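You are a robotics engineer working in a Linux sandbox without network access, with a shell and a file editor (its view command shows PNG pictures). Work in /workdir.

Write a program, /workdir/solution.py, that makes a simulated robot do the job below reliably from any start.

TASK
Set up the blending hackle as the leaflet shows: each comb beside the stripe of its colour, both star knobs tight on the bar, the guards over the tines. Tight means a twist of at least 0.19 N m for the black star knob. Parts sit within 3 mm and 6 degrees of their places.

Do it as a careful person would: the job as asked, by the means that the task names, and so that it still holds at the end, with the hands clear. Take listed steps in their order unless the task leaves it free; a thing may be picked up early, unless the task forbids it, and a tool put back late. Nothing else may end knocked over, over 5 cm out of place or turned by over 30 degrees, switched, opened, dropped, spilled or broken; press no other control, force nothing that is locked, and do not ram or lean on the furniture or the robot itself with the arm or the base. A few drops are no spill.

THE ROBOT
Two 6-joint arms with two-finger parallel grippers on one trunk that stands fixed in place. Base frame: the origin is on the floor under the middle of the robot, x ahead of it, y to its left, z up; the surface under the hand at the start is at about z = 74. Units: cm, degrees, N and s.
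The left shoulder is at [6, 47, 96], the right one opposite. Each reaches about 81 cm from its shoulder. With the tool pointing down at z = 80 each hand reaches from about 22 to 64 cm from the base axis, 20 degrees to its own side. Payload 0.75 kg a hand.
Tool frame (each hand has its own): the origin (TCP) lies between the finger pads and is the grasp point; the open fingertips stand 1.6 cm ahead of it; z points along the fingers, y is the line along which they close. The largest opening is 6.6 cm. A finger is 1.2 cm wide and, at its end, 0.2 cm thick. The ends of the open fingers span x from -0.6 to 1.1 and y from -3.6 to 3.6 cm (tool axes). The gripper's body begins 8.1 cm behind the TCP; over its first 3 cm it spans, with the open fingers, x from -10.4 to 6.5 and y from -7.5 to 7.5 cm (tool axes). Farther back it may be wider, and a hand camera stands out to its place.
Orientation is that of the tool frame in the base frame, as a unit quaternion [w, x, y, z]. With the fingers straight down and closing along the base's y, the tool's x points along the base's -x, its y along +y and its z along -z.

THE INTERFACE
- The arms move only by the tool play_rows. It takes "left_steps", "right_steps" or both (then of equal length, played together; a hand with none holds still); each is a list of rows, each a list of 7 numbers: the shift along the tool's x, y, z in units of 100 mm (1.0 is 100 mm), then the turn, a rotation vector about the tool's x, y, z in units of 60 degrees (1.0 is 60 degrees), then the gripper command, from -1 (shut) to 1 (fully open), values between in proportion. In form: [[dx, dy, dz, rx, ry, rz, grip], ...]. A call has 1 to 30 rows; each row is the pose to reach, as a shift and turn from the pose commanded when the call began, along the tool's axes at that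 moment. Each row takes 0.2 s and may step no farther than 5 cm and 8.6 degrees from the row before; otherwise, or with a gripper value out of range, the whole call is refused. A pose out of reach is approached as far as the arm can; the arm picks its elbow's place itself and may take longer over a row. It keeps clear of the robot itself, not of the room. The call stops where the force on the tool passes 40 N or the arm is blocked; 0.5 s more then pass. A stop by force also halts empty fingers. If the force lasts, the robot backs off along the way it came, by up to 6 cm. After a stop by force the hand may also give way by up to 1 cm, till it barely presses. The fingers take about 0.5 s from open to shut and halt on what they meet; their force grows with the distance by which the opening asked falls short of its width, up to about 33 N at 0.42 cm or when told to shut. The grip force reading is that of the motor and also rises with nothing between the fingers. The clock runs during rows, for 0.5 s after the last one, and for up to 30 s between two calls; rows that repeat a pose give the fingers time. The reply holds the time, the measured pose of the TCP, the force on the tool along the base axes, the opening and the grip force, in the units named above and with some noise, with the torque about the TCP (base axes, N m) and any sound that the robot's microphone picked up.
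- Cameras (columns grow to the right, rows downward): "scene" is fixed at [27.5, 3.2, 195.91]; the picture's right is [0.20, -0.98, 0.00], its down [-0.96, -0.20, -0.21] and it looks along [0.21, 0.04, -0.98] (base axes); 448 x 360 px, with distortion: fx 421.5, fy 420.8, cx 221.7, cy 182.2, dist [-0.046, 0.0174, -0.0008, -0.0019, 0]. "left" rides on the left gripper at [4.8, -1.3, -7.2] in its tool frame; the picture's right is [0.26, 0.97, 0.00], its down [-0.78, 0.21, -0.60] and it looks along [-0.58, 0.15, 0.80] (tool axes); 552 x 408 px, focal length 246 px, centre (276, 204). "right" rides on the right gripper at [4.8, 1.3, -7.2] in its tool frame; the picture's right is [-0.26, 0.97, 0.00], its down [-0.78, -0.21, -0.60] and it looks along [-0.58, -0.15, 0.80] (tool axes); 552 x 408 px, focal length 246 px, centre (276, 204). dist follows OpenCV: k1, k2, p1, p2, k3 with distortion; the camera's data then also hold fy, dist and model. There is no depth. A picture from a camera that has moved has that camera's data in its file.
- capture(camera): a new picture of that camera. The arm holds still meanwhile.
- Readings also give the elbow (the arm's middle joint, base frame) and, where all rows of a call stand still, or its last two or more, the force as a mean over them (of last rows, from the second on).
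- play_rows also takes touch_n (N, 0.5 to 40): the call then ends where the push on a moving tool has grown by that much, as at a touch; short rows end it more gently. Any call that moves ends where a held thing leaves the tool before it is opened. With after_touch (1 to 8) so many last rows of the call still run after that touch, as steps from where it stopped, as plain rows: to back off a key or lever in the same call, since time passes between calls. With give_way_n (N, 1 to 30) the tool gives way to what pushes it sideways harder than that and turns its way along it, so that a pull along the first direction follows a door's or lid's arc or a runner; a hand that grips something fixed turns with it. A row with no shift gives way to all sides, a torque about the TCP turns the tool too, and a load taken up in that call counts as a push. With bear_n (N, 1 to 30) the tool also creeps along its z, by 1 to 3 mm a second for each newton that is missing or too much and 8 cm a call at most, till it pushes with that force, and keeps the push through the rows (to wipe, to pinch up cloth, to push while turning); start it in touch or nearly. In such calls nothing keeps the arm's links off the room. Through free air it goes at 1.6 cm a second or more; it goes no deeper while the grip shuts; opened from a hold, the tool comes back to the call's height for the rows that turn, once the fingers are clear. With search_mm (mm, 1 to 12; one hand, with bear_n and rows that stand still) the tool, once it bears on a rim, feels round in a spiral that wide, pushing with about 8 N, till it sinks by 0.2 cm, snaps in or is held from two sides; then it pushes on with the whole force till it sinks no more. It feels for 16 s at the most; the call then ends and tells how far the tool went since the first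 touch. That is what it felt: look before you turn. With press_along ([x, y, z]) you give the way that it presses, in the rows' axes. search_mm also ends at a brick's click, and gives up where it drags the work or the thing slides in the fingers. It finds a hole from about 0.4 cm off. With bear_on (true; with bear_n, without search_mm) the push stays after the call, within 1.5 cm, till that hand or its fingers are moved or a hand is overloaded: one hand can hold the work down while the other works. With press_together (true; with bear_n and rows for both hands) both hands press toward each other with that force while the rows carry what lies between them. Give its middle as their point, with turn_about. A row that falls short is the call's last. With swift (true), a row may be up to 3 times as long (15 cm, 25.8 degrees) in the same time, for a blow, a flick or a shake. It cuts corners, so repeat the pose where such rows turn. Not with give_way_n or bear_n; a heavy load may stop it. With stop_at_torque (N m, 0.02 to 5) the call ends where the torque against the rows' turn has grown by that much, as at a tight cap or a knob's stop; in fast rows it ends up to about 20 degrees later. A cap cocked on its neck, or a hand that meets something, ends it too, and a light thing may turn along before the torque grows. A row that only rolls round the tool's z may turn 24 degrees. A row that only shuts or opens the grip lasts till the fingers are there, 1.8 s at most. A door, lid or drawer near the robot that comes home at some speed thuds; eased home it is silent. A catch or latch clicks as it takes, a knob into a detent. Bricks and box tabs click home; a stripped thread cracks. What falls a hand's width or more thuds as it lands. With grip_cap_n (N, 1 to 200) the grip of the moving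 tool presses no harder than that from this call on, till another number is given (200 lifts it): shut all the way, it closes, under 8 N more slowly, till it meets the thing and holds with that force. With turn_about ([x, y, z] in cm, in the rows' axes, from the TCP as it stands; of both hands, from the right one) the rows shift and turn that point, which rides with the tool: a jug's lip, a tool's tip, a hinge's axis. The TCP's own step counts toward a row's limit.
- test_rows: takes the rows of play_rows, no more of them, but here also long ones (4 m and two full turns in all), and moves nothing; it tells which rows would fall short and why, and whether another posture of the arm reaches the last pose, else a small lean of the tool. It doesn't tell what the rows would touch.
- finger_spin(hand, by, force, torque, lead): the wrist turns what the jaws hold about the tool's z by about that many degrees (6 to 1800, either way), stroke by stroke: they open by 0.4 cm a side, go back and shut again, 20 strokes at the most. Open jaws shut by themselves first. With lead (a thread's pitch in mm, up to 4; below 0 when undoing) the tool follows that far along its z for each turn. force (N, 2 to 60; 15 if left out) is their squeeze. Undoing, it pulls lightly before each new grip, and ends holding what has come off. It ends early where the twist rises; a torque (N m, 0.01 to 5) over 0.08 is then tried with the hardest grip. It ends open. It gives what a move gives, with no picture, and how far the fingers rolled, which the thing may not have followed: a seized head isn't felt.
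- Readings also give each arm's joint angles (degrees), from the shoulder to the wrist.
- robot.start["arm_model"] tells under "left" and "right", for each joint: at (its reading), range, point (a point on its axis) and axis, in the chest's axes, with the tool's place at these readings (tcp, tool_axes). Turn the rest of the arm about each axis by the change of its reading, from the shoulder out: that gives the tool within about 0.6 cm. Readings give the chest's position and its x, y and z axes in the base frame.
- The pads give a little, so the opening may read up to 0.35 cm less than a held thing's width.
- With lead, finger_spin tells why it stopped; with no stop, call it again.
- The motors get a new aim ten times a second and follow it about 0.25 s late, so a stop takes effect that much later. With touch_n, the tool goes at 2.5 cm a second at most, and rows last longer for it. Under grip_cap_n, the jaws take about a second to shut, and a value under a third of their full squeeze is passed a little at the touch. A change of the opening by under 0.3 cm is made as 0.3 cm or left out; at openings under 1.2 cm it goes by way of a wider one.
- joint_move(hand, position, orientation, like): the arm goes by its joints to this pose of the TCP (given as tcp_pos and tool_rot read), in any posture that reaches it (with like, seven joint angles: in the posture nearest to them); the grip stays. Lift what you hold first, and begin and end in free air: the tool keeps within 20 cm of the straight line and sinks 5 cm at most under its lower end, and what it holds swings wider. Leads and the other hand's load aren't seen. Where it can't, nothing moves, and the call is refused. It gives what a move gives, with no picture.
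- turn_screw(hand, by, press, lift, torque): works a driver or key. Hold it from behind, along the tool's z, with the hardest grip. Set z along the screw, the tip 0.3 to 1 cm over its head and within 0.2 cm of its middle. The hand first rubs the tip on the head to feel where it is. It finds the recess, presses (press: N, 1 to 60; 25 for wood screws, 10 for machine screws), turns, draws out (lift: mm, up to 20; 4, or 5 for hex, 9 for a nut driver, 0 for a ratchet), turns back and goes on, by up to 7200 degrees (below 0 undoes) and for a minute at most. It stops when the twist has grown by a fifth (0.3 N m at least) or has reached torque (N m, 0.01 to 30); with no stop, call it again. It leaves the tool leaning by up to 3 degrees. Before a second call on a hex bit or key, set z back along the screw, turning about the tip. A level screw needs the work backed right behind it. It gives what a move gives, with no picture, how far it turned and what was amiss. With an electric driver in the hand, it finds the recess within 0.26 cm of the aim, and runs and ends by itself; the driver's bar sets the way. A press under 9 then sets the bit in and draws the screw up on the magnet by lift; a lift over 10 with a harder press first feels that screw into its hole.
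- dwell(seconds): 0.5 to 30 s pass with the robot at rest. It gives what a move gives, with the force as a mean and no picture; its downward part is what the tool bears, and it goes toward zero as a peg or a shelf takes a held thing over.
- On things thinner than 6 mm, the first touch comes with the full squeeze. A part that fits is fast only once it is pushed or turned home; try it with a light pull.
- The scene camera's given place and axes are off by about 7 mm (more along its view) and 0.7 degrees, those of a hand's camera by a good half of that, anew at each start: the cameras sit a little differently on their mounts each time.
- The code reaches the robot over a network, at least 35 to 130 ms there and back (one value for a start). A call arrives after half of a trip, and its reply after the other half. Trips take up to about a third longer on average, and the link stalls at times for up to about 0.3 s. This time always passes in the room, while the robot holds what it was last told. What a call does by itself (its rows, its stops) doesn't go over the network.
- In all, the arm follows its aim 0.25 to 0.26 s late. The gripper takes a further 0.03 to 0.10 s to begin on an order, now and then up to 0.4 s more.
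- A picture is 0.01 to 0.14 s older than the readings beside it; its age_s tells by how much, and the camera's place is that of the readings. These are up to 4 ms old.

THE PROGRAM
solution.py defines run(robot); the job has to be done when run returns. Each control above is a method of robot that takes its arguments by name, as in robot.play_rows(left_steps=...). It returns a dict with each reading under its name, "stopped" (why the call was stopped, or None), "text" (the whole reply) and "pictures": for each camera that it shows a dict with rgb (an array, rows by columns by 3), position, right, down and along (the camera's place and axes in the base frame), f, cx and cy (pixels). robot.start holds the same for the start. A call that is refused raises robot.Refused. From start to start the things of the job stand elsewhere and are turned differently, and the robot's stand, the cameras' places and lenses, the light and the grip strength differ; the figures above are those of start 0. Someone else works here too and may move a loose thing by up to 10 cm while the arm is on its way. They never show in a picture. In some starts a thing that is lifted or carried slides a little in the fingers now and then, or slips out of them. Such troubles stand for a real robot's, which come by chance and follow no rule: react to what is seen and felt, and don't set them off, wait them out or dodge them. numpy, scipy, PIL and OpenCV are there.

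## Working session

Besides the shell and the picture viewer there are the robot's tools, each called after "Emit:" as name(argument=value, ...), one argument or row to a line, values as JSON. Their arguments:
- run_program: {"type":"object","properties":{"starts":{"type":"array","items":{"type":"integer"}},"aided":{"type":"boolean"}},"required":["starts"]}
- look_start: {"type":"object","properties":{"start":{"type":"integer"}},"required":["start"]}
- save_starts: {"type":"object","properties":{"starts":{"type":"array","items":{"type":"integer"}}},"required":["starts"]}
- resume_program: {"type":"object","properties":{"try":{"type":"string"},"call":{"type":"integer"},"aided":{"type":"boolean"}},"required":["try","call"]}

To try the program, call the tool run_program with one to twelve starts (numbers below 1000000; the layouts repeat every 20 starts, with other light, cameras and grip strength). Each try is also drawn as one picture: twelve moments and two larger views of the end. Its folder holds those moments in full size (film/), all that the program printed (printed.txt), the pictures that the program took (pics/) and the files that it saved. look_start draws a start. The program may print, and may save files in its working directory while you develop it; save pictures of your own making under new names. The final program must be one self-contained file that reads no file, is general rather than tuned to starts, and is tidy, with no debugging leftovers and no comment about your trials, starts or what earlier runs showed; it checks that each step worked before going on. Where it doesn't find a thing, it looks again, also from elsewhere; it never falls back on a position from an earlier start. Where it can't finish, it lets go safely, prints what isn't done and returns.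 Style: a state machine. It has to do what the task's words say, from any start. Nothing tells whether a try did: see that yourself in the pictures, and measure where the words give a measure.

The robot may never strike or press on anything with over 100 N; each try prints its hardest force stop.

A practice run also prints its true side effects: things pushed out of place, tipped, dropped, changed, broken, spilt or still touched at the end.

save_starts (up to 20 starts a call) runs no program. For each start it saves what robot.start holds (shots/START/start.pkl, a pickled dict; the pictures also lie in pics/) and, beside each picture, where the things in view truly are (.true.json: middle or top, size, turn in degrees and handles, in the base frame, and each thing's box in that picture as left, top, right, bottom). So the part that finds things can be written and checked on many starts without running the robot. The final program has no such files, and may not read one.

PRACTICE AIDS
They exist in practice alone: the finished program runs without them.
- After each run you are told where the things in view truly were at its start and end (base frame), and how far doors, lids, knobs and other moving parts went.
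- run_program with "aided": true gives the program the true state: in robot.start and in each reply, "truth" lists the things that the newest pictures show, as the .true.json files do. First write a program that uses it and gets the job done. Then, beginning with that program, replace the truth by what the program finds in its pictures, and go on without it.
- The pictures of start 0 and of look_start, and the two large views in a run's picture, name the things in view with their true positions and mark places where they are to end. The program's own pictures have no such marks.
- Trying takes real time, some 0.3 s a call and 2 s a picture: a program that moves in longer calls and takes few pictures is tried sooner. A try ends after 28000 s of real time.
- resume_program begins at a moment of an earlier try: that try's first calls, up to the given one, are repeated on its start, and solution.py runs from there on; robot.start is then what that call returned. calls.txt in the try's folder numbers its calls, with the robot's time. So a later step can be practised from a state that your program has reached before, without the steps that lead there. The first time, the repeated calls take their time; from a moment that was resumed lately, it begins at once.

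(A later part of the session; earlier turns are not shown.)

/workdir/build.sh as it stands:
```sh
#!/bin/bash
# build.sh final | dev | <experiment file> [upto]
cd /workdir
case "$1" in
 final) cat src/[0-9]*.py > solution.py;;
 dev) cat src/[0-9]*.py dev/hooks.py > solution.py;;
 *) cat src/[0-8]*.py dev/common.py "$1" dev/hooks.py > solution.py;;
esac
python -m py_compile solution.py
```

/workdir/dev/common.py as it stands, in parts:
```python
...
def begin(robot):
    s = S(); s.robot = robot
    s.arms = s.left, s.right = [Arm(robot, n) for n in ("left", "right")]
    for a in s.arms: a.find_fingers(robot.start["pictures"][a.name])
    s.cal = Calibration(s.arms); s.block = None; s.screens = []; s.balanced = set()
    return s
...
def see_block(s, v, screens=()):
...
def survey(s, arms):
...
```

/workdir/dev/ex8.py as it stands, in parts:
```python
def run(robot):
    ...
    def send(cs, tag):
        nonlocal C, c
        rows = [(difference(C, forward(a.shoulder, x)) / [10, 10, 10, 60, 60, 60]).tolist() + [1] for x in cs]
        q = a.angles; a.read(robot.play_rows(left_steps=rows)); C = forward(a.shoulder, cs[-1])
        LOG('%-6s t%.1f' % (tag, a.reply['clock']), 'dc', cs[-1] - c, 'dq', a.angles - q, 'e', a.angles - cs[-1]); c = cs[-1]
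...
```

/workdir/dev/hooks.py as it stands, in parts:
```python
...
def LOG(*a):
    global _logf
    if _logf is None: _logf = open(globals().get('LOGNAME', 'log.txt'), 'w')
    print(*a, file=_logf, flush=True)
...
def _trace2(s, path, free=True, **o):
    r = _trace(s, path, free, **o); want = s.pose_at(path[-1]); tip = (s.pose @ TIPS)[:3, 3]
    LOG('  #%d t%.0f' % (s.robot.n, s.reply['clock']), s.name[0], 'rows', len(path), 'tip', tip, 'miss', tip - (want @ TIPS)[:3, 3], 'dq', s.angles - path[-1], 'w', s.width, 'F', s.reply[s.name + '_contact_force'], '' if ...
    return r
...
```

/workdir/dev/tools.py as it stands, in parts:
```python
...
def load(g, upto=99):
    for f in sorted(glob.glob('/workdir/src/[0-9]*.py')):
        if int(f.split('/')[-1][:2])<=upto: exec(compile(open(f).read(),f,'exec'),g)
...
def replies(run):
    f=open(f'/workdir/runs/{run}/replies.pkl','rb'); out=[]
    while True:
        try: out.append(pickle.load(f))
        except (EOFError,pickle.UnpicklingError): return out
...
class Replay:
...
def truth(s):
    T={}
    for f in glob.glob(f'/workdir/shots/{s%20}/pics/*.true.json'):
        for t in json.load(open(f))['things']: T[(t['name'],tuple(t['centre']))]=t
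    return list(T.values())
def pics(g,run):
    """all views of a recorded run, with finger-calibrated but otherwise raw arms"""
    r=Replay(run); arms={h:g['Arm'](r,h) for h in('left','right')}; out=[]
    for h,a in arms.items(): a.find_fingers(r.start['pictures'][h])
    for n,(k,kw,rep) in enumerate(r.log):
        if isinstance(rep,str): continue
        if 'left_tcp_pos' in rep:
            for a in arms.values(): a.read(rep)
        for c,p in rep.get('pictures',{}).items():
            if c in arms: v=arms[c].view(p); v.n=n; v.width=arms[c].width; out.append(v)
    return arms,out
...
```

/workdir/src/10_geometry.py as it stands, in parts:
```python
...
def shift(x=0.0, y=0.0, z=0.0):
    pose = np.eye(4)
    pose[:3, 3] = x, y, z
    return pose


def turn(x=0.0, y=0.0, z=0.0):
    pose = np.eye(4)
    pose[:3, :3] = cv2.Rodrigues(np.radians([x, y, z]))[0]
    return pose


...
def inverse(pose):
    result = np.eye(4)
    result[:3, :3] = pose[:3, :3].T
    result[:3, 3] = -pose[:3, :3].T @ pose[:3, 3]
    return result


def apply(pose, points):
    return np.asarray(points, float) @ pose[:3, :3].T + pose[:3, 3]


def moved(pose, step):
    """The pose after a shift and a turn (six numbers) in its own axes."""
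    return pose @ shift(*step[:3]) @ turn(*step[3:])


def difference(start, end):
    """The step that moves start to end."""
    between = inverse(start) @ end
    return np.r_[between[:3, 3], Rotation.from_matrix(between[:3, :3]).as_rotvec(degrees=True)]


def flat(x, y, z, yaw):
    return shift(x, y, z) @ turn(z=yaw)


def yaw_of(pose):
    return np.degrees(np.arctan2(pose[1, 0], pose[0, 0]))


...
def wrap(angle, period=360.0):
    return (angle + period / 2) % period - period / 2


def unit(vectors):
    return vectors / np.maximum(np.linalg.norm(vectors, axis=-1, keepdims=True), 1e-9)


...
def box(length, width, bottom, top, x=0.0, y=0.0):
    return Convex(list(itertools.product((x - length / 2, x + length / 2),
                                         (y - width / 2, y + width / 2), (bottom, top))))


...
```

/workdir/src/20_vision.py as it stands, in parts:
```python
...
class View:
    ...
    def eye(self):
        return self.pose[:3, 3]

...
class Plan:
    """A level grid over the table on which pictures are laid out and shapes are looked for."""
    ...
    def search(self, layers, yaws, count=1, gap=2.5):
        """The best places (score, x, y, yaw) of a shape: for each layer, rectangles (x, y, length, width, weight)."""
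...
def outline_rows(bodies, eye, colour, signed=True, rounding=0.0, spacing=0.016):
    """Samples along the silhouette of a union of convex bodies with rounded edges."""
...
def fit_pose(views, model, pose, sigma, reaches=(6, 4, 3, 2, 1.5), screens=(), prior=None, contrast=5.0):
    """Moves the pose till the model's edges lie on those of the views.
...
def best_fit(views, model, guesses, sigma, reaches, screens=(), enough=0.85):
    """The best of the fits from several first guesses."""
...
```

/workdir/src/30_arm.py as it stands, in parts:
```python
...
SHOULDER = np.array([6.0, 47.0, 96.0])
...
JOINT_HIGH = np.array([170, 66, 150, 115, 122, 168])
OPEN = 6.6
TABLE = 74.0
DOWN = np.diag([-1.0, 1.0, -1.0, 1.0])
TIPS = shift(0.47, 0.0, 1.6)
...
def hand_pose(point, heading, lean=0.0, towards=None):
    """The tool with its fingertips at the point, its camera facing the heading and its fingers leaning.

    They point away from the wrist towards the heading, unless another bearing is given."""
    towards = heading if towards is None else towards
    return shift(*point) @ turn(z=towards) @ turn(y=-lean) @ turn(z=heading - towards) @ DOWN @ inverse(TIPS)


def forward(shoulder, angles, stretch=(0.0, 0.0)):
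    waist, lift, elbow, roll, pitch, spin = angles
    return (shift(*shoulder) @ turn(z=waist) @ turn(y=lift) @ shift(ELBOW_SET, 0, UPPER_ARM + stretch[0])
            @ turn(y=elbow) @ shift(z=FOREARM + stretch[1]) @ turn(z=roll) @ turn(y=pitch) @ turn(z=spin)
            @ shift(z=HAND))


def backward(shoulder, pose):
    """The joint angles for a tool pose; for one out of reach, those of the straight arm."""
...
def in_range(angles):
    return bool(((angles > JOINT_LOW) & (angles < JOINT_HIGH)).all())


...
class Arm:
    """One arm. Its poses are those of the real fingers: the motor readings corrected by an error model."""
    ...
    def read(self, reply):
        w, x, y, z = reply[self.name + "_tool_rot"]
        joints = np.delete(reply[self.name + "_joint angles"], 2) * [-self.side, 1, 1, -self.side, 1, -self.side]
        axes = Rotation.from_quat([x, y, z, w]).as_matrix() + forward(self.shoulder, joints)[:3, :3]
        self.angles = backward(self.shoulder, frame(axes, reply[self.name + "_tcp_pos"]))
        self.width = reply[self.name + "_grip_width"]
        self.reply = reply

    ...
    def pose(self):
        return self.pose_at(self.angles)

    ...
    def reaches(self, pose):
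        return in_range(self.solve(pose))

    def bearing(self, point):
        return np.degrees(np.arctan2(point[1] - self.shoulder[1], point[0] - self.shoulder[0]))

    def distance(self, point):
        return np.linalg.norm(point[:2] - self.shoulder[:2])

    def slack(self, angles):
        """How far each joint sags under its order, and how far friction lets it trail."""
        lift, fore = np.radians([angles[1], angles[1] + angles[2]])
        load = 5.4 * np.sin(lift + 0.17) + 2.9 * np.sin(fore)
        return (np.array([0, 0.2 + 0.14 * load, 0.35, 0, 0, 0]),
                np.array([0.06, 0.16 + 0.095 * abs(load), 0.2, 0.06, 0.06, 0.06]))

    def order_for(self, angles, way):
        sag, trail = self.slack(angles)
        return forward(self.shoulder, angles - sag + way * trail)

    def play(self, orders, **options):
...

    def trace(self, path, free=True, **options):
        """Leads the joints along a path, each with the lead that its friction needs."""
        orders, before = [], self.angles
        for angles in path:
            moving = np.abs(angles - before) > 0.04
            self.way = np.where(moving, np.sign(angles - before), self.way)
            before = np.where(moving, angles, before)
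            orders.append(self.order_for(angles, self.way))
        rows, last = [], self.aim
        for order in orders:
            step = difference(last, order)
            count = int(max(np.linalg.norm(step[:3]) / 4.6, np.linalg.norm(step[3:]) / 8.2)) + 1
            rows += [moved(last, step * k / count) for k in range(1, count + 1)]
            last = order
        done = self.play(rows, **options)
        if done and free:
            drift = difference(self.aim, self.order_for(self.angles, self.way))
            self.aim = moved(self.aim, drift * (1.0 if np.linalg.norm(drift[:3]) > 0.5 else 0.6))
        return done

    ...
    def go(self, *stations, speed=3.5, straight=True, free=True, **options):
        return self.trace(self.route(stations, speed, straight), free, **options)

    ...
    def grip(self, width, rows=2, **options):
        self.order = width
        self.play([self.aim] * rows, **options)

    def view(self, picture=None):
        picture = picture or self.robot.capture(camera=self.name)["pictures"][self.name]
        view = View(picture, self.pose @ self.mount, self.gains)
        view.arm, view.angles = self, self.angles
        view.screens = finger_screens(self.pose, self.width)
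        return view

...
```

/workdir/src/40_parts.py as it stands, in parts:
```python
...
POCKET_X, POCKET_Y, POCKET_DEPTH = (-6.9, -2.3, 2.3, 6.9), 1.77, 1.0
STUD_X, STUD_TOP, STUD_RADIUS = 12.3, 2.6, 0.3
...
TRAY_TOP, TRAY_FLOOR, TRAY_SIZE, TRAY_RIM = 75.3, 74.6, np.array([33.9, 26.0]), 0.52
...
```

Emit:
run_program(
  starts=[0,4],
)

```text
start 0: the program ran to its end; ended at 12 s after 6 calls; force stops 0; side effects: none; picture: runs/012_start0/film.png
truly, at the start (base frame, cm): hackle block middle [55.4, -0.4, 76.8], turned -6.0 degrees; fine blue comb middle [67.7, 37.7, 79.2], turned 63.0 degrees; fine blue comb middle [56.2, 35.3, 79.2], turned 127.0 degrees; fine blue comb middle [43.9, 28.5, 79.2], turned -96.0 degrees; fine blue comb middle [65.0, 26.8, 79.2], turned -91.0 degrees; coarse red comb middle [62.3, 35.0, 79.2], turned -95.0 degrees; coarse red comb middle [49.0, 38.6, 79.2], turned -115.0 degrees; coarse red comb middle [49.7, 28.7, 79.2], turned 145.0 degrees; coarse red comb middle [40.4, 36.9, 79.2], turned 72.0 degrees; clamp bar middle [53.8, -22.5, 75.9], turned -8.0 degrees; tine guard middle [53.0, -28.5, 76.6], turned -8.0 degrees; tine guard middle [51.6, -32.9, 76.6], turned -8.0 degrees; black star knob middle [37.7, -40.5, 75.5], turned 33.0 degrees; black star knob middle [43.0, -37.0, 75.5], turned -30.0 degrees; hackle bar tray middle [52.6, -30.9, 74.6], turned -98.0 degrees
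truly, at the end (base frame, cm): hackle block middle [55.4, -0.4, 76.8], turned -6.0 degrees; fine blue comb middle [67.7, 37.7, 79.2], turned 63.0 degrees; fine blue comb middle [56.2, 35.3, 79.2], turned 127.0 degrees; fine blue comb middle [65.0, 26.8, 79.2], turned -91.0 degrees; coarse red comb middle [62.3, 35.0, 79.2], turned -95.0 degrees; coarse red comb middle [49.0, 38.6, 79.2], turned -115.0 degrees; coarse red comb middle [49.7, 28.7, 79.2], turned 145.0 degrees; coarse red comb middle [40.4, 36.9, 79.2], turned 72.0 degrees; clamp bar middle [53.8, -22.5, 75.9], turned -8.0 degrees; tine guard middle [53.0, -28.5, 76.6], turned -8.0 degrees; tine guard middle [51.6, -32.9, 76.6], turned -8.0 degrees; black star knob middle [37.7, -40.5, 75.5], turned 33.0 degrees; black star knob middle [43.0, -37.0, 75.5], turned -30.0 degrees; hackle bar tray middle [52.6, -30.9, 74.6], turned -98.0 degrees; hackle comb tray middle [53.3, 35.5, 74.6], turned -93.0 degrees
EXC Trouble("the left hand can't reach there")

start 4: the program ran to its end; ended at 46 s after 33 calls; force stops 1, the hardest at 43 N; side effects: none; picture: runs/012_start4/film.png
truly, at the start (base frame, cm): hackle block middle [51.9, 5.6, 76.8], turned -14.0 degrees; fine blue comb middle [55.2, 42.9, 79.2], turned -180.0 degrees; fine blue comb middle [50.8, 35.3, 79.2], turned -119.0 degrees; fine blue comb middle [32.5, 29.4, 79.2], turned 96.0 degrees; fine blue comb middle [60.4, 24.7, 79.2], turned -18.0 degrees; coarse red comb middle [59.1, 29.9, 79.2], turned -44.0 degrees; coarse red comb middle [40.7, 40.0, 79.2], turned -163.0 degrees; coarse red comb middle [41.6, 24.5, 79.2], turned 84.0 degrees; coarse red comb middle [35.0, 35.3, 79.2], turned 89.0 degrees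; clamp bar middle [52.6, -23.1, 75.9], turned 11.0 degrees; tine guard middle [49.2, -31.1, 76.6], turned -6.0 degrees; tine guard middle [43.5, -35.9, 76.5], turned 178.0 degrees; black star knob middle [34.4, -47.6, 75.3], turned -178.0 degrees; black star knob middle [45.5, -42.7, 75.5], turned -156.0 degrees; hackle comb tray middle [46.7, 32.0, 74.6], turned -93.0 degrees; hackle bar tray middle [48.9, -33.6, 74.6], turned -96.0 degrees
truly, at the end (base frame, cm): hackle block middle [47.3, 7.1, 76.8], turned -15.0 degrees; fine blue comb middle [55.2, 42.9, 79.2], turned -180.0 degrees; fine blue comb middle [50.8, 35.3, 79.2], turned -119.0 degrees; fine blue comb middle [32.5, 29.4, 79.2], turned 96.0 degrees; fine blue comb middle [60.4, 24.7, 79.2], turned -18.0 degrees; coarse red comb middle [59.1, 29.9, 79.2], turned -44.0 degrees; coarse red comb middle [40.7, 40.0, 79.2], turned -163.0 degrees; coarse red comb middle [41.6, 24.5, 79.2], turned 84.0 degrees; coarse red comb middle [35.0, 35.3, 79.2], turned 89.0 degrees; clamp bar middle [52.6, -23.1, 75.9], turned 11.0 degrees; tine guard middle [49.2, -31.1, 76.6], turned -6.0 degrees; tine guard middle [43.5, -35.9, 76.5], turned 178.0 degrees; black star knob middle [34.4, -47.6, 75.3], turned -178.0 degrees; black star knob middle [45.5, -42.7, 75.5], turned -156.0 degrees; hackle comb tray middle [46.7, 32.0, 74.6], turned -93.0 degrees; hackle bar tray middle [48.9, -33.6, 74.6], turned -96.0 degrees
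```

```bash
cd /workdir; for s in 0 4; do sed -n '/#7 /,$p' runs/012_start$s/log.txt | grep -v 'view' | sed 's/dq \[[^]]*\]//' | cut -c1-150; done
```

```text
  #7 t14 l rows 11 tip [40.34  8.08 83.21] miss [-0.08  0.01  0.11]  w 6.61 F [-0.7, 1.1, 2.5] 
block [52.37  5.69 77.16] -12.4 tilt 0.5 share 0.88 n 448 surprise 3.1 resid [-0.02  0.04  0.06 -0.01 -0.51 -0.05]
  #9 t16 l rows 8 tip [40.54  8.16 77.66] miss [ 0.18 -0.18  0.3 ]  w 3.05 F [4.9, -4.3, 10.1] 
  #10 grip l (0, 4) {} -> 0.53 21.5
  #12 t19 l rows 6 tip [38.54 10.04 77.66] miss [2.09 0.85 0.31]  w 0.56 F [18.3, -10.8, -4.7] contact
  #14 t22 l rows 8 tip [35.22 11.41 77.66] miss [2.67 1.36 0.3 ]  w 0.56 F [16.0, -6.3, -4.0] contact
  #16 t23 l rows 4 tip [35.26 11.43 77.64] miss [ 0.05  0.02 -0.01]  w 0.53 F [-2.5, 4.1, 6.5] contact
  #17 grip l (3, 3) {} -> 3.05 0.1
  #18 t26 l rows 6 tip [35.33 11.6  86.31] miss [-0.05  0.17 -0.31]  w 3.05 F [0.9, -1.1, -5.3] 
  #19 grip l (6.6,) {} -> 6.61 0.1
block [47.38  7.64 77.04] -14.8 tilt 0.6 share 0.91 n 473 surprise 0.8 resid [ 0.   -0.   -0.06 -0.01 -0.6   0.01]
  #21 t32 l rows 15 tip [35.4  10.65 83.13] miss [-0.09 -0.13  0.03]  w 6.61 F [-6.1, 6.5, 0.7] 
block [47.12  7.82 77.16] -15.0 tilt 1.1 share 0.84 n 553 surprise 4.0 resid [-0.04  0.03  0.06 -0.91 -0.62 -0.16]
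  #23 t34 l rows 8 tip [35.28 10.87 77.68] miss [ 0.04 -0.15  0.36]  w 3.02 F [-1.1, 0.9, 10.4] 
  #24 grip l (0, 4) {} -> 0.53 20.9
#26 play_rows {} clock: 36.9
  #26 t37 l rows 7 tip [35.69 10.25 77.71] miss [1.52 4.12 0.39]  w 0.56 F [7.6, -9.4, 0.4] contact
  #28 t38 l rows 3 tip [35.67 10.26 77.72] miss [-0.02  0.01  0.01]  w 0.53 F [9.7, -12.8, -6.1] contact
  #29 grip l (3, 3) {} -> 3.05 0.2
  #30 t41 l rows 6 tip [35.37 11.07 86.21] miss [-0.25  0.45 -0.49]  w 3.05 F [0.7, -0.6, -4.8] 
  #31 grip l (6.6,) {} -> 6.61 0.0
block [47.67  7.3  77.02] -14.0 tilt 0.7 share 0.93 n 544 surprise 1.1 resid [ 0.    0.   -0.08 -0.35 -0.61 -0.  ]
  #33 t46 l rows 14 tip [ 30.17  39.82 105.22] miss [ 0.17 -0.18  0.22]  w 6.61 F [6.1, -1.5, 2.3] 
real time 36
```

```bash
cd /workdir; cat > tmp/stiff.py <<'E'
import sys; sys.path.insert(0,'dev')
from tools import *; load(globals())
def jac(a,q):
    P=forward(a.shoulder,q); J=[]
    for e in np.eye(6):
        Q=forward(a.shoulder,q+1e-3*e); d=difference(P,Q)*1e3
        J.append(np.r_[P[:3,:3]@d[:3]/100*180/np.pi,P[:3,:3]@d[3:]])
    return np.array(J).T
for run in sys.argv[1:]:
    L=replies(run); r=Replay(run); a=Arm(r,'left')
    C=DOWN.copy(); C[:3,3]=a.pose[:3,3]; D=[]
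    st=[i for i,(k,kw,rep) in enumerate(L) if i and not isinstance(rep,str) and rep.get('stopped')]
    for i,(k,kw,rep) in enumerate(L):
        if not i or isinstance(rep,str) or 'left_tcp_pos' not in rep: continue
        a.read(rep)
        if k=='play_rows' and 'left_steps' in kw:
            C=moved(C,np.array(kw['left_steps'][-1][:6])*[10,10,10,60,60,60])
            if rep['stopped']: print(i,rep['stopped']); break
        e=a.angles-backward(a.shoulder,C); tau=jac(a,a.angles).T@np.r_[rep['left_contact_force'],rep['left_torque']]
        if i>8: D.append(np.r_[e,tau])
        if i>8 and '012' in run: print(i,'e',e,'tau',tau)
    D=np.array(D)
    print(run,[ (np.polyfit(D[:,j],D[:,6+j],1).round(2).tolist(),np.corrcoef(D[:,j],D[:,6+j])[0,1].round(2)) for j in range(6)])
E
python tmp/stiff.py 010_start0 010_start4 012_start4 011_start0
```

```text
31 stopped in row 5 (left hand): the held thing left the tool; the commanded pose is now the measured one
010_start0 [([1.04, -0.05], np.float64(0.79)), ([3.21, -2.45], np.float64(0.87)), ([4.0, 2.48], np.float64(0.63)), ([0.48, 0.3], np.float64(0.6)), ([1.74, -3.69], np.float64(0.33)), ([0.01, -0.01], np.float64(0.04))]
33 stopped in row 4 (left hand): the held thing left the tool; the commanded pose is now the measured one
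010_start4 [([1.12, 0.17], np.float64(0.95)), ([3.35, -1.8], np.float64(0.91)), ([5.1, -0.51], np.float64(0.88)), ([0.57, 0.1], np.float64(0.6)), ([0.84, -1.46], np.float64(0.22)), ([0.11, 0.0], np.float64(0.28))]
9 e [-0.06 -0.52 -0.32  0.01  1.1   0.39] tau [ 0.47 -5.93 -4.48 -0.06 -0.89 -0.02]
10 e [-0.45 -0.68 -0.02 -0.26  1.54 -0.34] tau [-0.62 -5.   -1.71 -0.23  0.75 -0.13]
12 e [ 2.31  0.91 -0.67  0.81  0.28  0.45] tau [ 3.35 -0.8  -5.82  1.14 -3.75  0.04]
14 e [ 3.31  0.57 -0.33  1.44  0.38 -0.17] tau [ 3.93 -0.4  -4.46  1.39 -2.71  0.05]
16 e [-0.03 -0.53  0.15  0.34  1.16 -0.33] tau [ 0.28 -2.05  0.4   0.19  1.11  0.01]
17 e [ 0.11 -0.49  0.12  0.21  0.98  0.32] tau [ 0.25 -0.98  1.14  0.17  1.19  0.04]
18 e [0.12 1.21 0.27 0.26 0.84 0.04] tau [-0.05  2.17  0.82  0.08 -0.45  0.06]
19 e [0.08 1.15 0.27 0.26 0.79 0.08] tau [ 0.03  1.19 -0.43  0.05 -0.87  0.01]
21 e [-0.2  -0.24 -0.    0.23  1.28  0.48] tau [-0.38  0.61  2.76  0.02  1.71  0.06]
23 e [-0.08 -0.87 -0.07 -0.03  1.18  0.39] tau [-0.16 -4.29 -1.67  0.05  0.61  0.03]
24 e [ 0.19 -0.88  0.   -0.18  1.12  0.51] tau [-0.16 -4.11 -1.07 -0.08  0.76 -0.01]
26 stopped in row 5 (left hand): the force on the tool passed its limit at 43 N (the readings are from after the stop); the commanded pose is now the measured one
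012_start4 [([1.26, 0.02], np.float64(0.98)), ([2.59, -1.69], np.float64(0.79)), ([7.88, -0.9], np.float64(0.85)), ([1.03, -0.04], np.float64(0.95)), ([4.04, -4.14], np.float64(0.88)), ([0.07, 0.0], np.float64(0.39))]
011_start0 [([0.18, -0.12], np.float64(0.07)), ([1.59, -0.8], np.float64(0.91)), ([0.39, 0.23], np.float64(0.1)), ([0.73, 0.35], np.float64(0.6)), ([1.0, -2.28], np.float64(0.31)), ([0.05, -0.0], np.float64(0.23))]
```

```bash
cd /workdir; python - <<'E'
s=open('src/30_arm.py').read()
s=s.replace("OPEN = 6.6\n","STIFFNESS = np.array([1.2, 4.0, 5.0, 0.8, 2.5, 0.15])  # N m a degree\nOPEN = 6.6\n")
s=s.replace('''    def order_for(self, angles, way):
        sag, trail = self.slack(angles)
        return forward(self.shoulder, angles - sag + way * trail)
''','''    def levers(self, angles):
        """For each joint, its torque for a unit force on the fingertips along each of the base axes."""
        tips = [(forward(self.shoulder, angles + step) @ TIPS)[:3, 3] for step in np.r_[np.zeros((1, 6)), 1e-3 * np.eye(6)]]
        return np.degrees(np.array(tips[1:]) - tips[0]) * 10

    def order_for(self, angles, way, push=None):
        sag, trail = self.slack(angles)
        strain = 0 if push is None else self.levers(angles) @ push / STIFFNESS
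        return forward(self.shoulder, angles - sag + way * trail + strain)

    def push(self):
        """The force of the fingertips, told by how far the joints stay from their orders."""
        sag, trail = self.slack(self.angles)
        strain = backward(self.shoulder, self.aim) + sag - self.way * trail - self.angles
        weight = 1 / (0.15 + 0.3 * trail[:5]) / STIFFNESS[:5]
        return np.linalg.lstsq(self.levers(self.angles)[:5] * weight[:, None],
                               (strain * STIFFNESS)[:5] * weight, rcond=None)[0]
''')
s=s.replace("def trace(self, path, free=True, **options):","def trace(self, path, free=True, push=None, **options):")
s=s.replace("orders.append(self.order_for(angles, self.way))","orders.append(self.order_for(angles, self.way, push))")
open('src/30_arm.py','w').write(s)
s=open('dev/hooks.py').read()
s=s.replace("'' if free else 'contact')","'' if free else 'push %s' % s.push())")
open('dev/hooks.py','w').write(s)
E
cat > dev/ex9.py <<'E'

def run(robot):
    s = begin(robot); a = s.right
    survey(s, [a])
    k = min((1, -1), key=lambda k: a.distance(apply(s.block, (k * STUD_X, 0, 0))))
    at = lambda P, z: apply(P, (k * STUD_X, 0, z))
    goal = np.array([32.0, -12.5])
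    d = unit(goal - at(s.block, 0)[:2]); h = np.degrees(np.arctan2(d[1], d[0])) + 90
    HP = lambda p, lean: hand_pose(p, h, lean, a.bearing(p))
    lean = next(l for l in range(0, 40, 2) if a.reaches(HP(at(s.block, .3), l))) + 2
    LOG('heading', h, 'lean', lean)
    a.go(HP(at(s.block, 6), lean), straight=False); P = see_block(s, a.view())
    if P is None: P = s.block
    a.order = 3.5
    a.go(HP(at(P, 3), lean), HP(at(P, .3), lean), speed=1)
    a.grip(0, 4); a.view()
    z = (a.pose @ TIPS)[2, 3]; F = np.zeros(3)
    for step in range(20):
        p = (a.pose @ TIPS)[:3, 3]; left = goal - p[:2]
        if left @ d < 1: break
        F = np.r_[F[:2], 8]
        nxt = np.r_[p[:2] + unit(left) * (2 if step > 1 else 1), z]
        if not a.go(HP(nxt, lean), speed=1, free=False, push=F): break
        F = a.push(); LOG('moved', (a.pose @ TIPS)[:3, 3] - p)
        if step % 3 == 0: a.view()
    a.go(HP((a.pose @ TIPS)[:3, 3], lean), free=False)
    a.grip(3, 3)
    a.go(HP((a.pose @ TIPS)[:3, 3] + [0, 0, 9], lean)); a.grip(OPEN); see_block(s, a.view())
    a.go(hand_pose((30, -40, 105), 0, 0), straight=False)
E
./build.sh dev/ex9.py
```

```text
(no output)
```

Emit:
run_program(
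  starts=[0,4],
)

```text
start 0: the program ran to its end; ended at 45 s after 32 calls; force stops 0; side effects: none; picture: runs/013_start0/film.png
truly, at the start (base frame, cm): hackle block middle [55.4, -0.4, 76.8], turned -6.0 degrees; fine blue comb middle [67.7, 37.7, 79.2], turned 63.0 degrees; fine blue comb middle [56.2, 35.3, 79.2], turned 127.0 degrees; fine blue comb middle [43.9, 28.5, 79.2], turned -96.0 degrees; fine blue comb middle [65.0, 26.8, 79.2], turned -91.0 degrees; coarse red comb middle [62.3, 35.0, 79.2], turned -95.0 degrees; coarse red comb middle [49.0, 38.6, 79.2], turned -115.0 degrees; coarse red comb middle [49.7, 28.7, 79.2], turned 145.0 degrees; coarse red comb middle [40.4, 36.9, 79.2], turned 72.0 degrees; clamp bar middle [53.8, -22.5, 75.9], turned -8.0 degrees; tine guard middle [53.0, -28.5, 76.6], turned -8.0 degrees; tine guard middle [51.6, -32.9, 76.6], turned -8.0 degrees; black star knob middle [37.7, -40.5, 75.5], turned 33.0 degrees; black star knob middle [43.0, -37.0, 75.5], turned -30.0 degrees; hackle bar tray middle [52.6, -30.9, 74.6], turned -98.0 degrees
truly, at the end (base frame, cm): hackle block middle [44.5, -7.4, 76.8], turned 24.0 degrees; fine blue comb middle [67.7, 37.7, 79.2], turned 63.0 degrees; fine blue comb middle [56.2, 35.3, 79.2], turned 127.0 degrees; fine blue comb middle [43.9, 28.5, 79.2], turned -96.0 degrees; fine blue comb middle [65.0, 26.8, 79.2], turned -91.0 degrees; coarse red comb middle [62.3, 35.0, 79.2], turned -95.0 degrees; coarse red comb middle [49.0, 38.6, 79.2], turned -115.0 degrees; coarse red comb middle [49.7, 28.7, 79.2], turned 145.0 degrees; coarse red comb middle [40.4, 36.9, 79.2], turned 72.0 degrees; clamp bar middle [53.8, -22.6, 75.9],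 turned -7.0 degrees; tine guard middle [53.0, -28.5, 76.6], turned -7.0 degrees; tine guard middle [51.6, -33.0, 76.6], turned -8.0 degrees; black star knob middle [37.8, -40.7, 75.5], turned 34.0 degrees; black star knob middle [43.1, -37.1, 75.5], turned -30.0 degrees; hackle bar tray middle [52.7, -31.0, 74.6], turned -97.0 degrees

start 4: the program ran to its end; ended at 47 s after 34 calls; force stops 0; side effects: none; picture: runs/013_start4/film.png
truly, at the start (base frame, cm): hackle block middle [51.9, 5.6, 76.8], turned -14.0 degrees; fine blue comb middle [55.2, 42.9, 79.2], turned -180.0 degrees; fine blue comb middle [50.8, 35.3, 79.2], turned -119.0 degrees; fine blue comb middle [32.5, 29.4, 79.2], turned 96.0 degrees; fine blue comb middle [60.4, 24.7, 79.2], turned -18.0 degrees; coarse red comb middle [59.1, 29.9, 79.2], turned -44.0 degrees; coarse red comb middle [40.7, 40.0, 79.2], turned -163.0 degrees; coarse red comb middle [41.6, 24.5, 79.2], turned 84.0 degrees; coarse red comb middle [35.0, 35.3, 79.2], turned 89.0 degrees; clamp bar middle [52.6, -23.1, 75.9], turned 11.0 degrees; tine guard middle [49.2, -31.1, 76.6], turned -6.0 degrees; tine guard middle [43.5, -35.9, 76.5], turned 178.0 degrees; black star knob middle [34.4, -47.6, 75.3], turned -178.0 degrees; black star knob middle [45.5, -42.7, 75.5], turned -156.0 degrees; hackle comb tray middle [46.7, 32.0, 74.6], turned -93.0 degrees; hackle bar tray middle [48.9, -33.6, 74.6], turned -96.0 degrees
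truly, at the end (base frame, cm): hackle block middle [44.1, -4.8, 76.8], turned 33.0 degrees; fine blue comb middle [55.2, 42.9, 79.2], turned -180.0 degrees; fine blue comb middle [50.8, 35.3, 79.2], turned -119.0 degrees; fine blue comb middle [32.5, 29.4, 79.2], turned 96.0 degrees; fine blue comb middle [60.4, 24.7, 79.2], turned -18.0 degrees; coarse red comb middle [59.1, 29.9, 79.2], turned -44.0 degrees; coarse red comb middle [40.7, 40.0, 79.2], turned -163.0 degrees; coarse red comb middle [41.6, 24.5, 79.2], turned 84.0 degrees; coarse red comb middle [35.0, 35.3, 79.2], turned 89.0 degrees; clamp bar middle [52.6, -23.1, 75.9], turned 11.0 degrees; tine guard middle [49.2, -31.1, 76.6], turned -6.0 degrees; tine guard middle [43.5, -35.9, 76.5], turned 178.0 degrees; black star knob middle [34.4, -47.6, 75.3], turned -178.0 degrees; black star knob middle [45.5, -42.7, 75.5], turned -156.0 degrees; hackle bar tray middle [48.9, -33.6, 74.6], turned -96.0 degrees; hackle comb tray middle [46.7, 32.0, 74.6], turned -93.0 degrees
```

```bash
cd /workdir; for s in 0 4; do sed -n '/heading/,$p' runs/013_start$s/log.txt | grep -v 'view\|moved' | sed 's/dq \[[^]]*\]//' | cut -c1-150; done
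```

```text
heading -38.38551073080248 lean 8
  #7 t15 r rows 20 tip [43.5   1.88 83.17] miss [0.13 0.02 0.07]  w 6.6 F [-10.9, -14.0, 0.8] 
block [55.17 -0.23 77.14] -5.9 tilt 2.2 share 0.88 n 427 surprise 13.2 resid [-0.03 -0.03  0.04  2.03 -0.95  0.23]
  #9 t17 r rows 8 tip [42.81  1.12 77.68] miss [-0.12  0.09  0.45]  w 3.52 F [-3.4, -4.0, 6.4] 
  #10 grip r (0, 4) {} -> 0.64 33.0
  #12 t21 r rows 4 tip [42.63  0.51 77.58] miss [0.41 0.17 0.07]  w 0.68 F [17.0, 21.5, -11.3] push [-6.06 -7.2  11.94]
  #14 t22 r rows 3 tip [42.28 -0.43 77.54] miss [ 0.28 -0.16  0.02]  w 0.64 F [14.8, 17.5, -10.1] push [-6.2  -6.43  6.92]
  #15 t23 r rows 4 tip [41.39 -2.03 77.59] miss [ 0.41 -0.08  0.08]  w 0.66 F [14.0, 13.7, -11.1] push [-3.45 -1.79  0.74]
  #16 t25 r rows 4 tip [40.49 -3.33 77.6 ] miss [0.43 0.19 0.09]  w 0.68 F [16.5, 15.5, -11.4] push [-5.51 -3.66  6.35]
  #18 t26 r rows 4 tip [39.45 -4.55 77.64] miss [0.32 0.25 0.12]  w 0.68 F [12.5, 12.2, -9.4] push [-7.66 -6.14  7.07]
  #19 t28 r rows 4 tip [38.3  -6.02 77.64] miss [ 0.22 -0.02  0.13]  w 0.64 F [15.4, 13.0, -8.7] push [-6.63 -4.11  4.5 ]
  #20 t29 r rows 4 tip [37.18 -7.16 77.65] miss [0.27 0.3  0.13]  w 0.66 F [14.5, 13.0, -9.5] push [-8.54 -6.49  7.17]
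  #22 t30 r rows 4 tip [36.07 -8.34 77.65] miss [0.28 0.25 0.14]  w 0.66 F [13.7, 11.8, -7.3] push [-9.66 -7.7   6.15]
  #23 t32 r rows 4 tip [34.85 -9.53 77.68] miss [0.18 0.25 0.16]  w 0.66 F [14.3, 12.8, -5.9] push [-9.98 -8.13  5.85]
  #24 t33 r rows 4 tip [ 33.64 -10.72  77.71] miss [0.18 0.25 0.19]  w 0.66 F [13.8, 12.2, -6.1] push [-10.34  -8.67   5.68]
  #26 t35 r rows 4 tip [ 32.4  -11.81  77.71] miss [0.11 0.38 0.19]  w 0.68 F [13.7, 12.2, -5.6] push [-10.42  -9.7    5.29]
  #27 t36 r rows 2 tip [ 32.42 -11.83  77.69] miss [ 0.02 -0.02 -0.02]  w 0.64 F [-7.1, -10.3, 7.3] push [-0.08 -0.07 -0.07]
  #28 grip r (3, 3) {} -> 3.04 0.1
  #29 t39 r rows 6 tip [ 32.74 -11.32  86.37] miss [ 0.05  0.18 -0.49]  w 3.04 F [1.7, -0.2, -5.9] 
  #30 grip r (6.6,) {} -> 6.56 0.2
block [44.12 -7.46 77.11] 23.4 tilt 2.8 share 0.88 n 371 surprise 8.7 resid [-0.01  0.01  0.01  2.77  0.32 -0.02]
  #32 t44 r rows 14 tip [ 30.19 -40.   105.22] miss [0.19 0.   0.22]  w 6.56 F [6.1, 2.6, 2.4] 
real time 38
heading -19.77015613062251 lean 20
  #7 t15 r rows 18 tip [39.96  9.38 83.07] miss [ 0.06 -0.08 -0.03]  w 6.61 F [-11.0, -17.2, 0.5] 
block [51.62  6.17 77.11] -13.7 tilt 0.7 share 0.84 n 553 surprise 2.9 resid [-0.   -0.03  0.01  0.43 -0.57  0.  ]
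  #9 t17 r rows 8 tip [39.8   9.42 78.33] miss [0.14 0.35 1.04]  w 3.5 F [-9.1, -15.5, 12.0] 
  #10 grip r (0, 4) {} -> 0.98 21.5
  #12 t20 r rows 4 tip [39.56  8.82 78.1 ] miss [0.12 0.46 0.21]  w 0.95 F [13.9, 23.7, -8.6] push [-2.68 -4.73  7.02]
  #14 t21 r rows 3 tip [39.32  8.28 78.17] miss [0.09 0.41 0.28]  w 0.92 F [14.0, 22.8, -6.1] push [ -8.32 -14.33  12.06]
  #15 t23 r rows 4 tip [38.46  6.56 78.1 ] miss [-0.19  0.17  0.22]  w 0.92 F [11.3, 20.8, -2.3] push [ -7.93 -14.65   7.45]
  #16 t24 r rows 4 tip [37.79  4.73 78.12] miss [-0.03  0.06  0.24]  w 0.9 F [10.3, 19.8, -1.6] push [ -6.18 -11.94   5.09]
  #18 t26 r rows 4 tip [37.24  3.03 78.14] miss [0.09 0.2  0.25]  w 0.92 F [9.2, 17.7, -3.5] push [ -6.53 -12.62   6.47]
  #19 t27 r rows 4 tip [36.78  1.3  78.16] miss [0.18 0.17 0.27]  w 0.92 F [9.4, 17.2, -2.9] push [ -8.37 -15.16   8.23]
  #20 t28 r rows 4 tip [36.27 -0.45 78.14] miss [0.14 0.14 0.26]  w 0.92 F [9.5, 16.8, -2.4] push [ -8.33 -14.97   5.79]
  #22 t30 r rows 4 tip [35.74 -2.31 78.11] miss [0.14 0.02 0.22]  w 0.92 F [11.4, 16.9, -2.0] push [ -7.22 -12.84   4.9 ]
  #23 t31 r rows 4 tip [35.27 -4.   78.13] miss [0.22 0.19 0.25]  w 0.92 F [11.2, 16.2, -1.7] push [ -9.12 -15.18   8.05]
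  #24 t32 r rows 4 tip [34.65 -5.65 78.12] miss [0.1  0.22 0.23]  w 0.92 F [11.0, 16.2, -1.7] push [ -9.87 -16.66   6.75]
  #26 t34 r rows 4 tip [34.03 -7.29 78.12] miss [0.1  0.22 0.23]  w 0.92 F [10.9, 18.9, 0.7] push [-13.04 -21.34  10.29]
  #27 t35 r rows 4 tip [33.16 -9.09 78.04] miss [-0.15  0.06  0.16]  w 0.9 F [10.2, 18.9, 0.3] push [-11.93 -20.77   6.12]
#28 play_rows {} clock: 37.1
  #28 t37 r rows 4 tip [ 31.87 -11.28  77.69] miss [-0.64 -0.29 -0.2 ]  w 0.0 F [-0.2, 0.1, 2.3] push [-0. -0.  0.]
  #29 t38 r rows 3 tip [ 31.93 -11.22  77.7 ] miss [0.06 0.06 0.02]  w 0.0 F [5.1, 8.1, -4.3] push [ 0.72  1.   -1.37]
  #30 grip r (3, 3) {} -> 2.97 0.0
  #31 t41 r rows 6 tip [ 31.71 -11.25  86.71] miss [-0.21 -0.34 -0.46]  w 3.0 F [-0.1, 0.1, -6.4] 
  #32 grip r (6.6,) {} -> 6.61 0.1
block [43.44 -4.55 77.07] 33.2 tilt 0.8 share 0.85 n 339 surprise 1.3 resid [ 0.    0.   -0.03  0.58 -0.58  0.02]
  #34 t47 r rows 14 tip [ 29.87 -39.86 104.98] miss [-0.13  0.14 -0.02]  w 6.61 F [3.8, 1.9, -2.9] 
real time 40
```

```bash
cd /workdir
cat > tmp/reach.py <<'E'
import sys; sys.path.insert(0,'dev')
from tools import *; load(globals())
sh=SHOULDER
for s in range(20):
    T=truth(s); out=[]
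    for t in T:
        if 'comb' in t['name'] and 'tray' not in t['name']:
            x,y,_=t['centre']; d=np.hypot(x-6,y-47)
            if d<59: continue
            res=[]
            for maxlean in (20,35):
                best=None
                for side in sorted(range(-30,31,2),key=abs):
                    for h in (t['yaw'],t['yaw']+180):
                        for lean in range(-maxlean,maxlean+1,5):
                            P=shift(x,y,81.5)@turn(z=h)@turn(x=side)@turn(y=-lean)@DOWN@inverse(TIPS)
                            if best is None and in_range(backward(sh,P)): best=side
                res.append(best)
            out.append('d%.0f off%.0f side%s'%(d,abs(wrap(t['yaw']-np.degrees(np.arctan2(y-47,x-6)),180)),res))
    B=[t for t in T if t['name']=='hackle block'][0]
    print(s,len([t for t in T if 'comb' in t['name'] and 'tray' not in t['name']]),out)
for s in range(20):
    T=truth(s); print(s,' | '.join('%s %s %.0f'%(t['name'].split()[-1][:2],t['centre'][:2],t['yaw'])+(' t%d'%t['tilt'] if t['tilt']>2 else '') for t in sorted(T,key=lambda t:t['name']) if t['name'].split()[-1] in('block','tray','knob','bar')))
E
python tmp/reach.py
```

```text
0 8 ['d62 off72 side[2, -2]', 'd62 off72 side[-2, -2]']
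1 8 []
2 8 ['d68 off57 side[-14, -8]', 'd61 off74 side[0, 0]', 'd63 off14 side[0, 0]']
3 8 []
4 8 []
5 8 ['d60 off11 side[0, 0]']
6 8 []
7 8 []
8 8 ['d63 off61 side[-2, 0]', 'd60 off66 side[0, 0]', 'd63 off24 side[0, 0]']
9 8 []
10 8 ['d62 off8 side[0, 0]', 'd61 off75 side[0, 0]']
11 8 []
12 8 []
13 8 ['d63 off85 side[-8, -8]']
14 8 []
15 8 []
16 8 []
17 8 ['d64 off70 side[-6, -4]', 'd65 off36 side[0, 0]']
18 8 ['d61 off68 side[0, 0]']
19 8 ['d61 off83 side[-4, -4]']
0 kn [37.7, -40.5] 33 t3 | kn [43.0, -37.0] -30 | ba [53.8, -22.5] -8 | tr [52.6, -30.9] -98 | bl [55.4, -0.4] -6
1 kn [33.6, -38.9] 44 | kn [38.3, -41.3] 30 | ba [43.7, -24.5] -7 | tr [42.7, -33.0] -97 | bl [45.2, 0.8] -137 | tr [43.2, 33.7] -86
2 kn [40.4, -39.8] -103 | kn [58.0, -43.8] -23 | ba [57.0, -26.8] -13 | tr [55.1, -35.0] -103 | bl [54.4, 2.8] -165
3 kn [35.8, -42.4] 25 t3 | kn [52.4, -40.8] -4 | ba [50.7, -24.8] 2 | tr [50.9, -33.3] -88 | bl [52.0, 1.2] -85 | tr [48.2, 34.5] -100
4 kn [34.4, -47.6] -178 t90 | kn [45.5, -42.7] -156 | ba [52.6, -23.1] 11 | tr [48.9, -33.6] -96 | bl [51.9, 5.6] -14 | tr [46.7, 32.0] -93
5 kn [35.0, -40.8] 125 | kn [43.9, -43.1] 34 | ba [48.3, -27.7] -1 | bl [53.7, -2.6] -175
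6 kn [37.5, -45.0] -47 t3 | kn [42.4, -43.3] -99 | ba [51.2, -26.3] -16 | tr [44.7, -34.5] -99 | bl [46.6, -3.1] -148 | tr [43.1, 33.5] -100
7 kn [34.3, -39.5] 114 | kn [41.7, -41.4] 102 | ba [49.1, -12.9] 156 | tr [47.6, -34.6] -91 | bl [51.4, 6.8] 168 | tr [47.7, 35.1] -95
8 kn [42.5, -44.0] -92 | kn [50.9, -44.5] -99 t3 | ba [53.3, -20.9] -13 | bl [53.6, -5.8] 3
9 kn [33.4, -44.2] -69 | kn [41.6, -42.9] -32 | ba [40.0, -25.2] 0 t3 | tr [46.5, -35.3] -92 | bl [42.4, 4.4] -8 | tr [43.9, 34.8] -87
10 kn [59.5, -43.5] 128 | ba [54.6, -24.2] -5 | bl [56.8, -4.6] 20
11 kn [33.9, -46.0] 120 | kn [47.0, -42.4] -111 | ba [42.3, -26.5] -5 | tr [39.2, -35.0] -89 | bl [41.7, -5.2] -29 | tr [38.9, 35.0] -83
12 kn [29.5, -42.8] 72 | kn [35.3, -45.2] -169 | ba [41.4, -19.4] -169 | tr [44.8, -38.7] -95 | bl [47.9, -4.5] -148 | tr [44.3, 29.3] -90
13 kn [43.4, -50.5] -56 t47 | ba [45.2, -24.1] -178 | tr [48.4, -35.5] -85 | bl [48.4, -13.9] -178 | tr [49.4, 26.4] -87
14 kn [34.2, -47.8] -120 | kn [53.0, -49.9] -39 | ba [44.9, -31.3] 5 | tr [45.6, -39.7] -85 | bl [45.4, -8.6] -45 | tr [42.9, 24.3] -88
15 kn [31.6, -47.3] 153 | kn [47.1, -47.9] -91 | ba [39.9, -28.6] 15 | tr [45.5, -38.2] -89 | bl [42.0, -11.7] -15 | tr [43.3, 30.1] -99
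16 kn [33.1, -43.0] -5 t4 | kn [50.2, -40.4] 45 | ba [46.4, -21.6] 7 | tr [47.4, -30.0] -83 | bl [47.6, 3.4] 15 | tr [47.7, 34.4] -97
17 kn [36.9, -50.8] 19 t3 | kn [54.5, -55.1] -160 | ba [57.5, -35.4] 178 | tr [53.8, -44.9] -101 | bl [53.4, -10.8] 49
18 kn [39.1, -37.4] 66 | kn [57.7, -43.7] -43 | ba [53.2, -24.0] 0 | tr [53.2, -32.5] -90 | bl [51.3, 4.1] -21
19 kn [47.2, -44.8] -19 | kn [58.7, -44.4] 112 | ba [57.3, -26.4] -175 t3 | tr [51.2, -33.9] -86 | bl [47.0, -6.4] -155 | tr [48.1, 32.7] -93
```

```bash
cd /workdir; cat >> src/40_parts.py <<'E'


# A comb's frame: origin between the tines where the fingertips take it, x along the row of tines.
COMB_GRIP, COMB_HEIGHT = 6.7, 9.2
COMB_COLOURS = {"blue": np.array([0.5, -1.5, 1.0]), "red": np.array([0.8, -1.6, 0.8])}
COMB_CORE = [box(3.84, 1.62, 0.08 - COMB_GRIP, 0.94 - COMB_GRIP), box(3.84, 0.74, 0.93 - COMB_GRIP, 2.85 - COMB_GRIP)]
COMB_BODIES = [box(4.05, 1.85, -COMB_GRIP, 1.05 - COMB_GRIP), box(4.05, 0.95, 1 - COMB_GRIP, 3 - COMB_GRIP)]


def comb_model(colour):
    return lambda eye: outline_rows(COMB_CORE, eye, COMB_COLOURS[colour], rounding=0.08, spacing=0.011)


def search_combs(views, colour, low, high, count):
    plan = Plan(low, high, 0.2)
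    layer = plan.layer(views, colour, TRAY_FLOOR + 0.3, TRAY_FLOOR + 1.4, TRAY_FLOOR + 2.5)
    shape = [(0, 0, 4, 0.9, 1.0), (0, 0, 4.8, 2.2, -0.15)]
    return [(score, flat(x, y, TRAY_FLOOR + COMB_GRIP, yaw))
            for score, x, y, yaw in plan.search([(layer, shape)], np.arange(0, 180, 10), count, 3.0)]
E
cat >> dev/common.py <<'E'
def tips(a): return (a.pose @ TIPS)[:3, 3]
def reachable(a, P):
    p = (P @ TIPS)[:3, 3]
    for l in range(0, 50):
        Q = shift(*p) @ turn(z=a.bearing(p)) @ turn(y=-l) @ turn(z=-a.bearing(p)) @ shift(*-p) @ P
        if a.reaches(Q): return Q
def find_combs(views, colour):
    out = []
    for sc, g in search_combs(views, colour, (20, 8), (75, 52), 5):
        f = best_fit(views, comb_model(colour), [g, g @ turn(z=25), g @ turn(z=-25)], [1, 1, .2, 1, 1, 25], (6, 4, 3, 2, 1.5))
        LOG(colour, '%.2f' % sc, f.pose[:3, 3], '%.0f share %.2f' % (yaw_of(f.pose), f.share), f.count)
        if sc > .15 and f.share > .3: out.append(f.pose)
    return out
E
cat > dev/ex10.py <<'E'

def run(robot):
    s = begin(robot); a = s.left
    survey(s, [a])
    combs = {c: find_combs(s.V['left'][:2], c) for c in ('blue', 'red')}
    k = min((1, -1), key=lambda k: a.distance(apply(s.block, (k * STUD_X, 0, 0))))
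    placed = []
    for n, (colour, px, tilt) in enumerate([('blue', -2.3, 1), ('blue', 2.3, 0), ('blue', 6.9, 1), ('red', 2.3, 1), ('red', 6.9, 0)]):
        LOG('=====', colour, px, tilt)
        slot = shift(k * px, POCKET_Y * (1 if colour == 'blue' else -1), COMB_GRIP - POCKET_DEPTH) @ turn(z=0 if k < 0 else 180)
        out = np.sign(slot[1, 3]) * -k
        lean = next(l for l in range(0, 40, 2) if a.reaches(s.block @ slot @ shift(z=2) @ hand_pose((0, 0, 0), 0, l))) + 2
        G = hand_pose((0, 0, 0), 0, lean)
        combs[colour].sort(key=lambda c: a.distance(c[:3, 3])); c = combs[colour].pop(0)
        if abs(wrap(yaw_of(c) - a.bearing(c[:3, 3]))) > 90: c = c @ turn(z=180)
        M = comb_model(colour); UP = lambda z: shift(z=z)
        a.order = 3.5
        a.go(reachable(a, UP(11) @ c @ G), reachable(a, UP(4) @ c @ G), straight=False)
        v = a.view(); f = best_fit([v], M, [c], [1, 1, .15, 1.5, 1.5, 15], (14, 10, 6, 4, 3, 2, 1.5))
        LOG('comb', difference(c, f.pose), 'share %.2f' % f.share, f.count); c = flat(*f.pose[:3, 3], yaw_of(f.pose))
        a.order = 1.8
        a.go(reachable(a, c @ G), speed=1.5); a.grip(0, 3)
        hold = inverse(a.pose) @ c
        a.go(reachable(a, UP(12) @ c @ G))
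        def see_held(v, screens=()):
            f = fit_pose([v], M, a.pose @ hold, [.15, .1, .2, 3, 5, 3], (12, 8, 6, 4, 3, 2, 1.5), screens)
            h = inverse(a.pose) @ f.pose
            LOG('held', difference(inverse(G), h), 'foot', apply(G @ h, (0, 0, -COMB_GRIP)), 'share %.2f' % f.share, f.count); return h
        hold = see_held(a.view())
        a.go(reachable(a, UP(12) @ s.block @ slot @ inverse(hold)), straight=False)
        corner = shift(-2.0, out * .9, -COMB_GRIP)
        def at(B, x, y, z, t): return B @ slot @ shift(x, -out * y, z) @ corner @ turn(x=-out * 7 * t, y=-4 * t) @ inverse(corner) @ inverse(hold)
        a.go(at(s.block, .3 * tilt, .3 * tilt, 2.0, tilt), speed=2)
        def both():
            v = a.view(); sc = [(s.block @ p, COMB_BODIES) for p in placed]
            h = see_held(v)
            B = see_block(s, v, sc + [(a.pose @ h, COMB_BODIES)])
            LOG('comb in slot', difference(B @ slot @ shift(z=-COMB_GRIP), a.pose @ h @ shift(z=-COMB_GRIP)) if B is not None else None)
            return h, s.block if B is None else B
        hold, B = both()
        if tilt:
            a.go(at(B, .3, .3, .7, 1), speed=.5, free=False); both()
            a.go(at(B, -.25, -.25, .65, 1), speed=.3, free=False); both()
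            a.go(at(B, -.2, -.2, .55, 0), at(B, 0, 0, .3, 0), at(B, 0, 0, -.15, 0), speed=.4, free=False); both()
        else:
            a.go(at(B, 0, 0, 1.2, 0), speed=.5); both()
            a.go(at(B, 0, 0, -.15, 0), speed=.4, free=False); both()
        a.grip(1.5, 3); placed.append(slot)
        a.go(reachable(a, UP(4) @ a.pose), reachable(a, UP(8) @ a.pose)); a.grip(4); a.view()
    a.go(hand_pose((30, 40, 105), 0, 0), straight=False)
E
./build.sh dev/ex10.py
```

```text
(no output)
```

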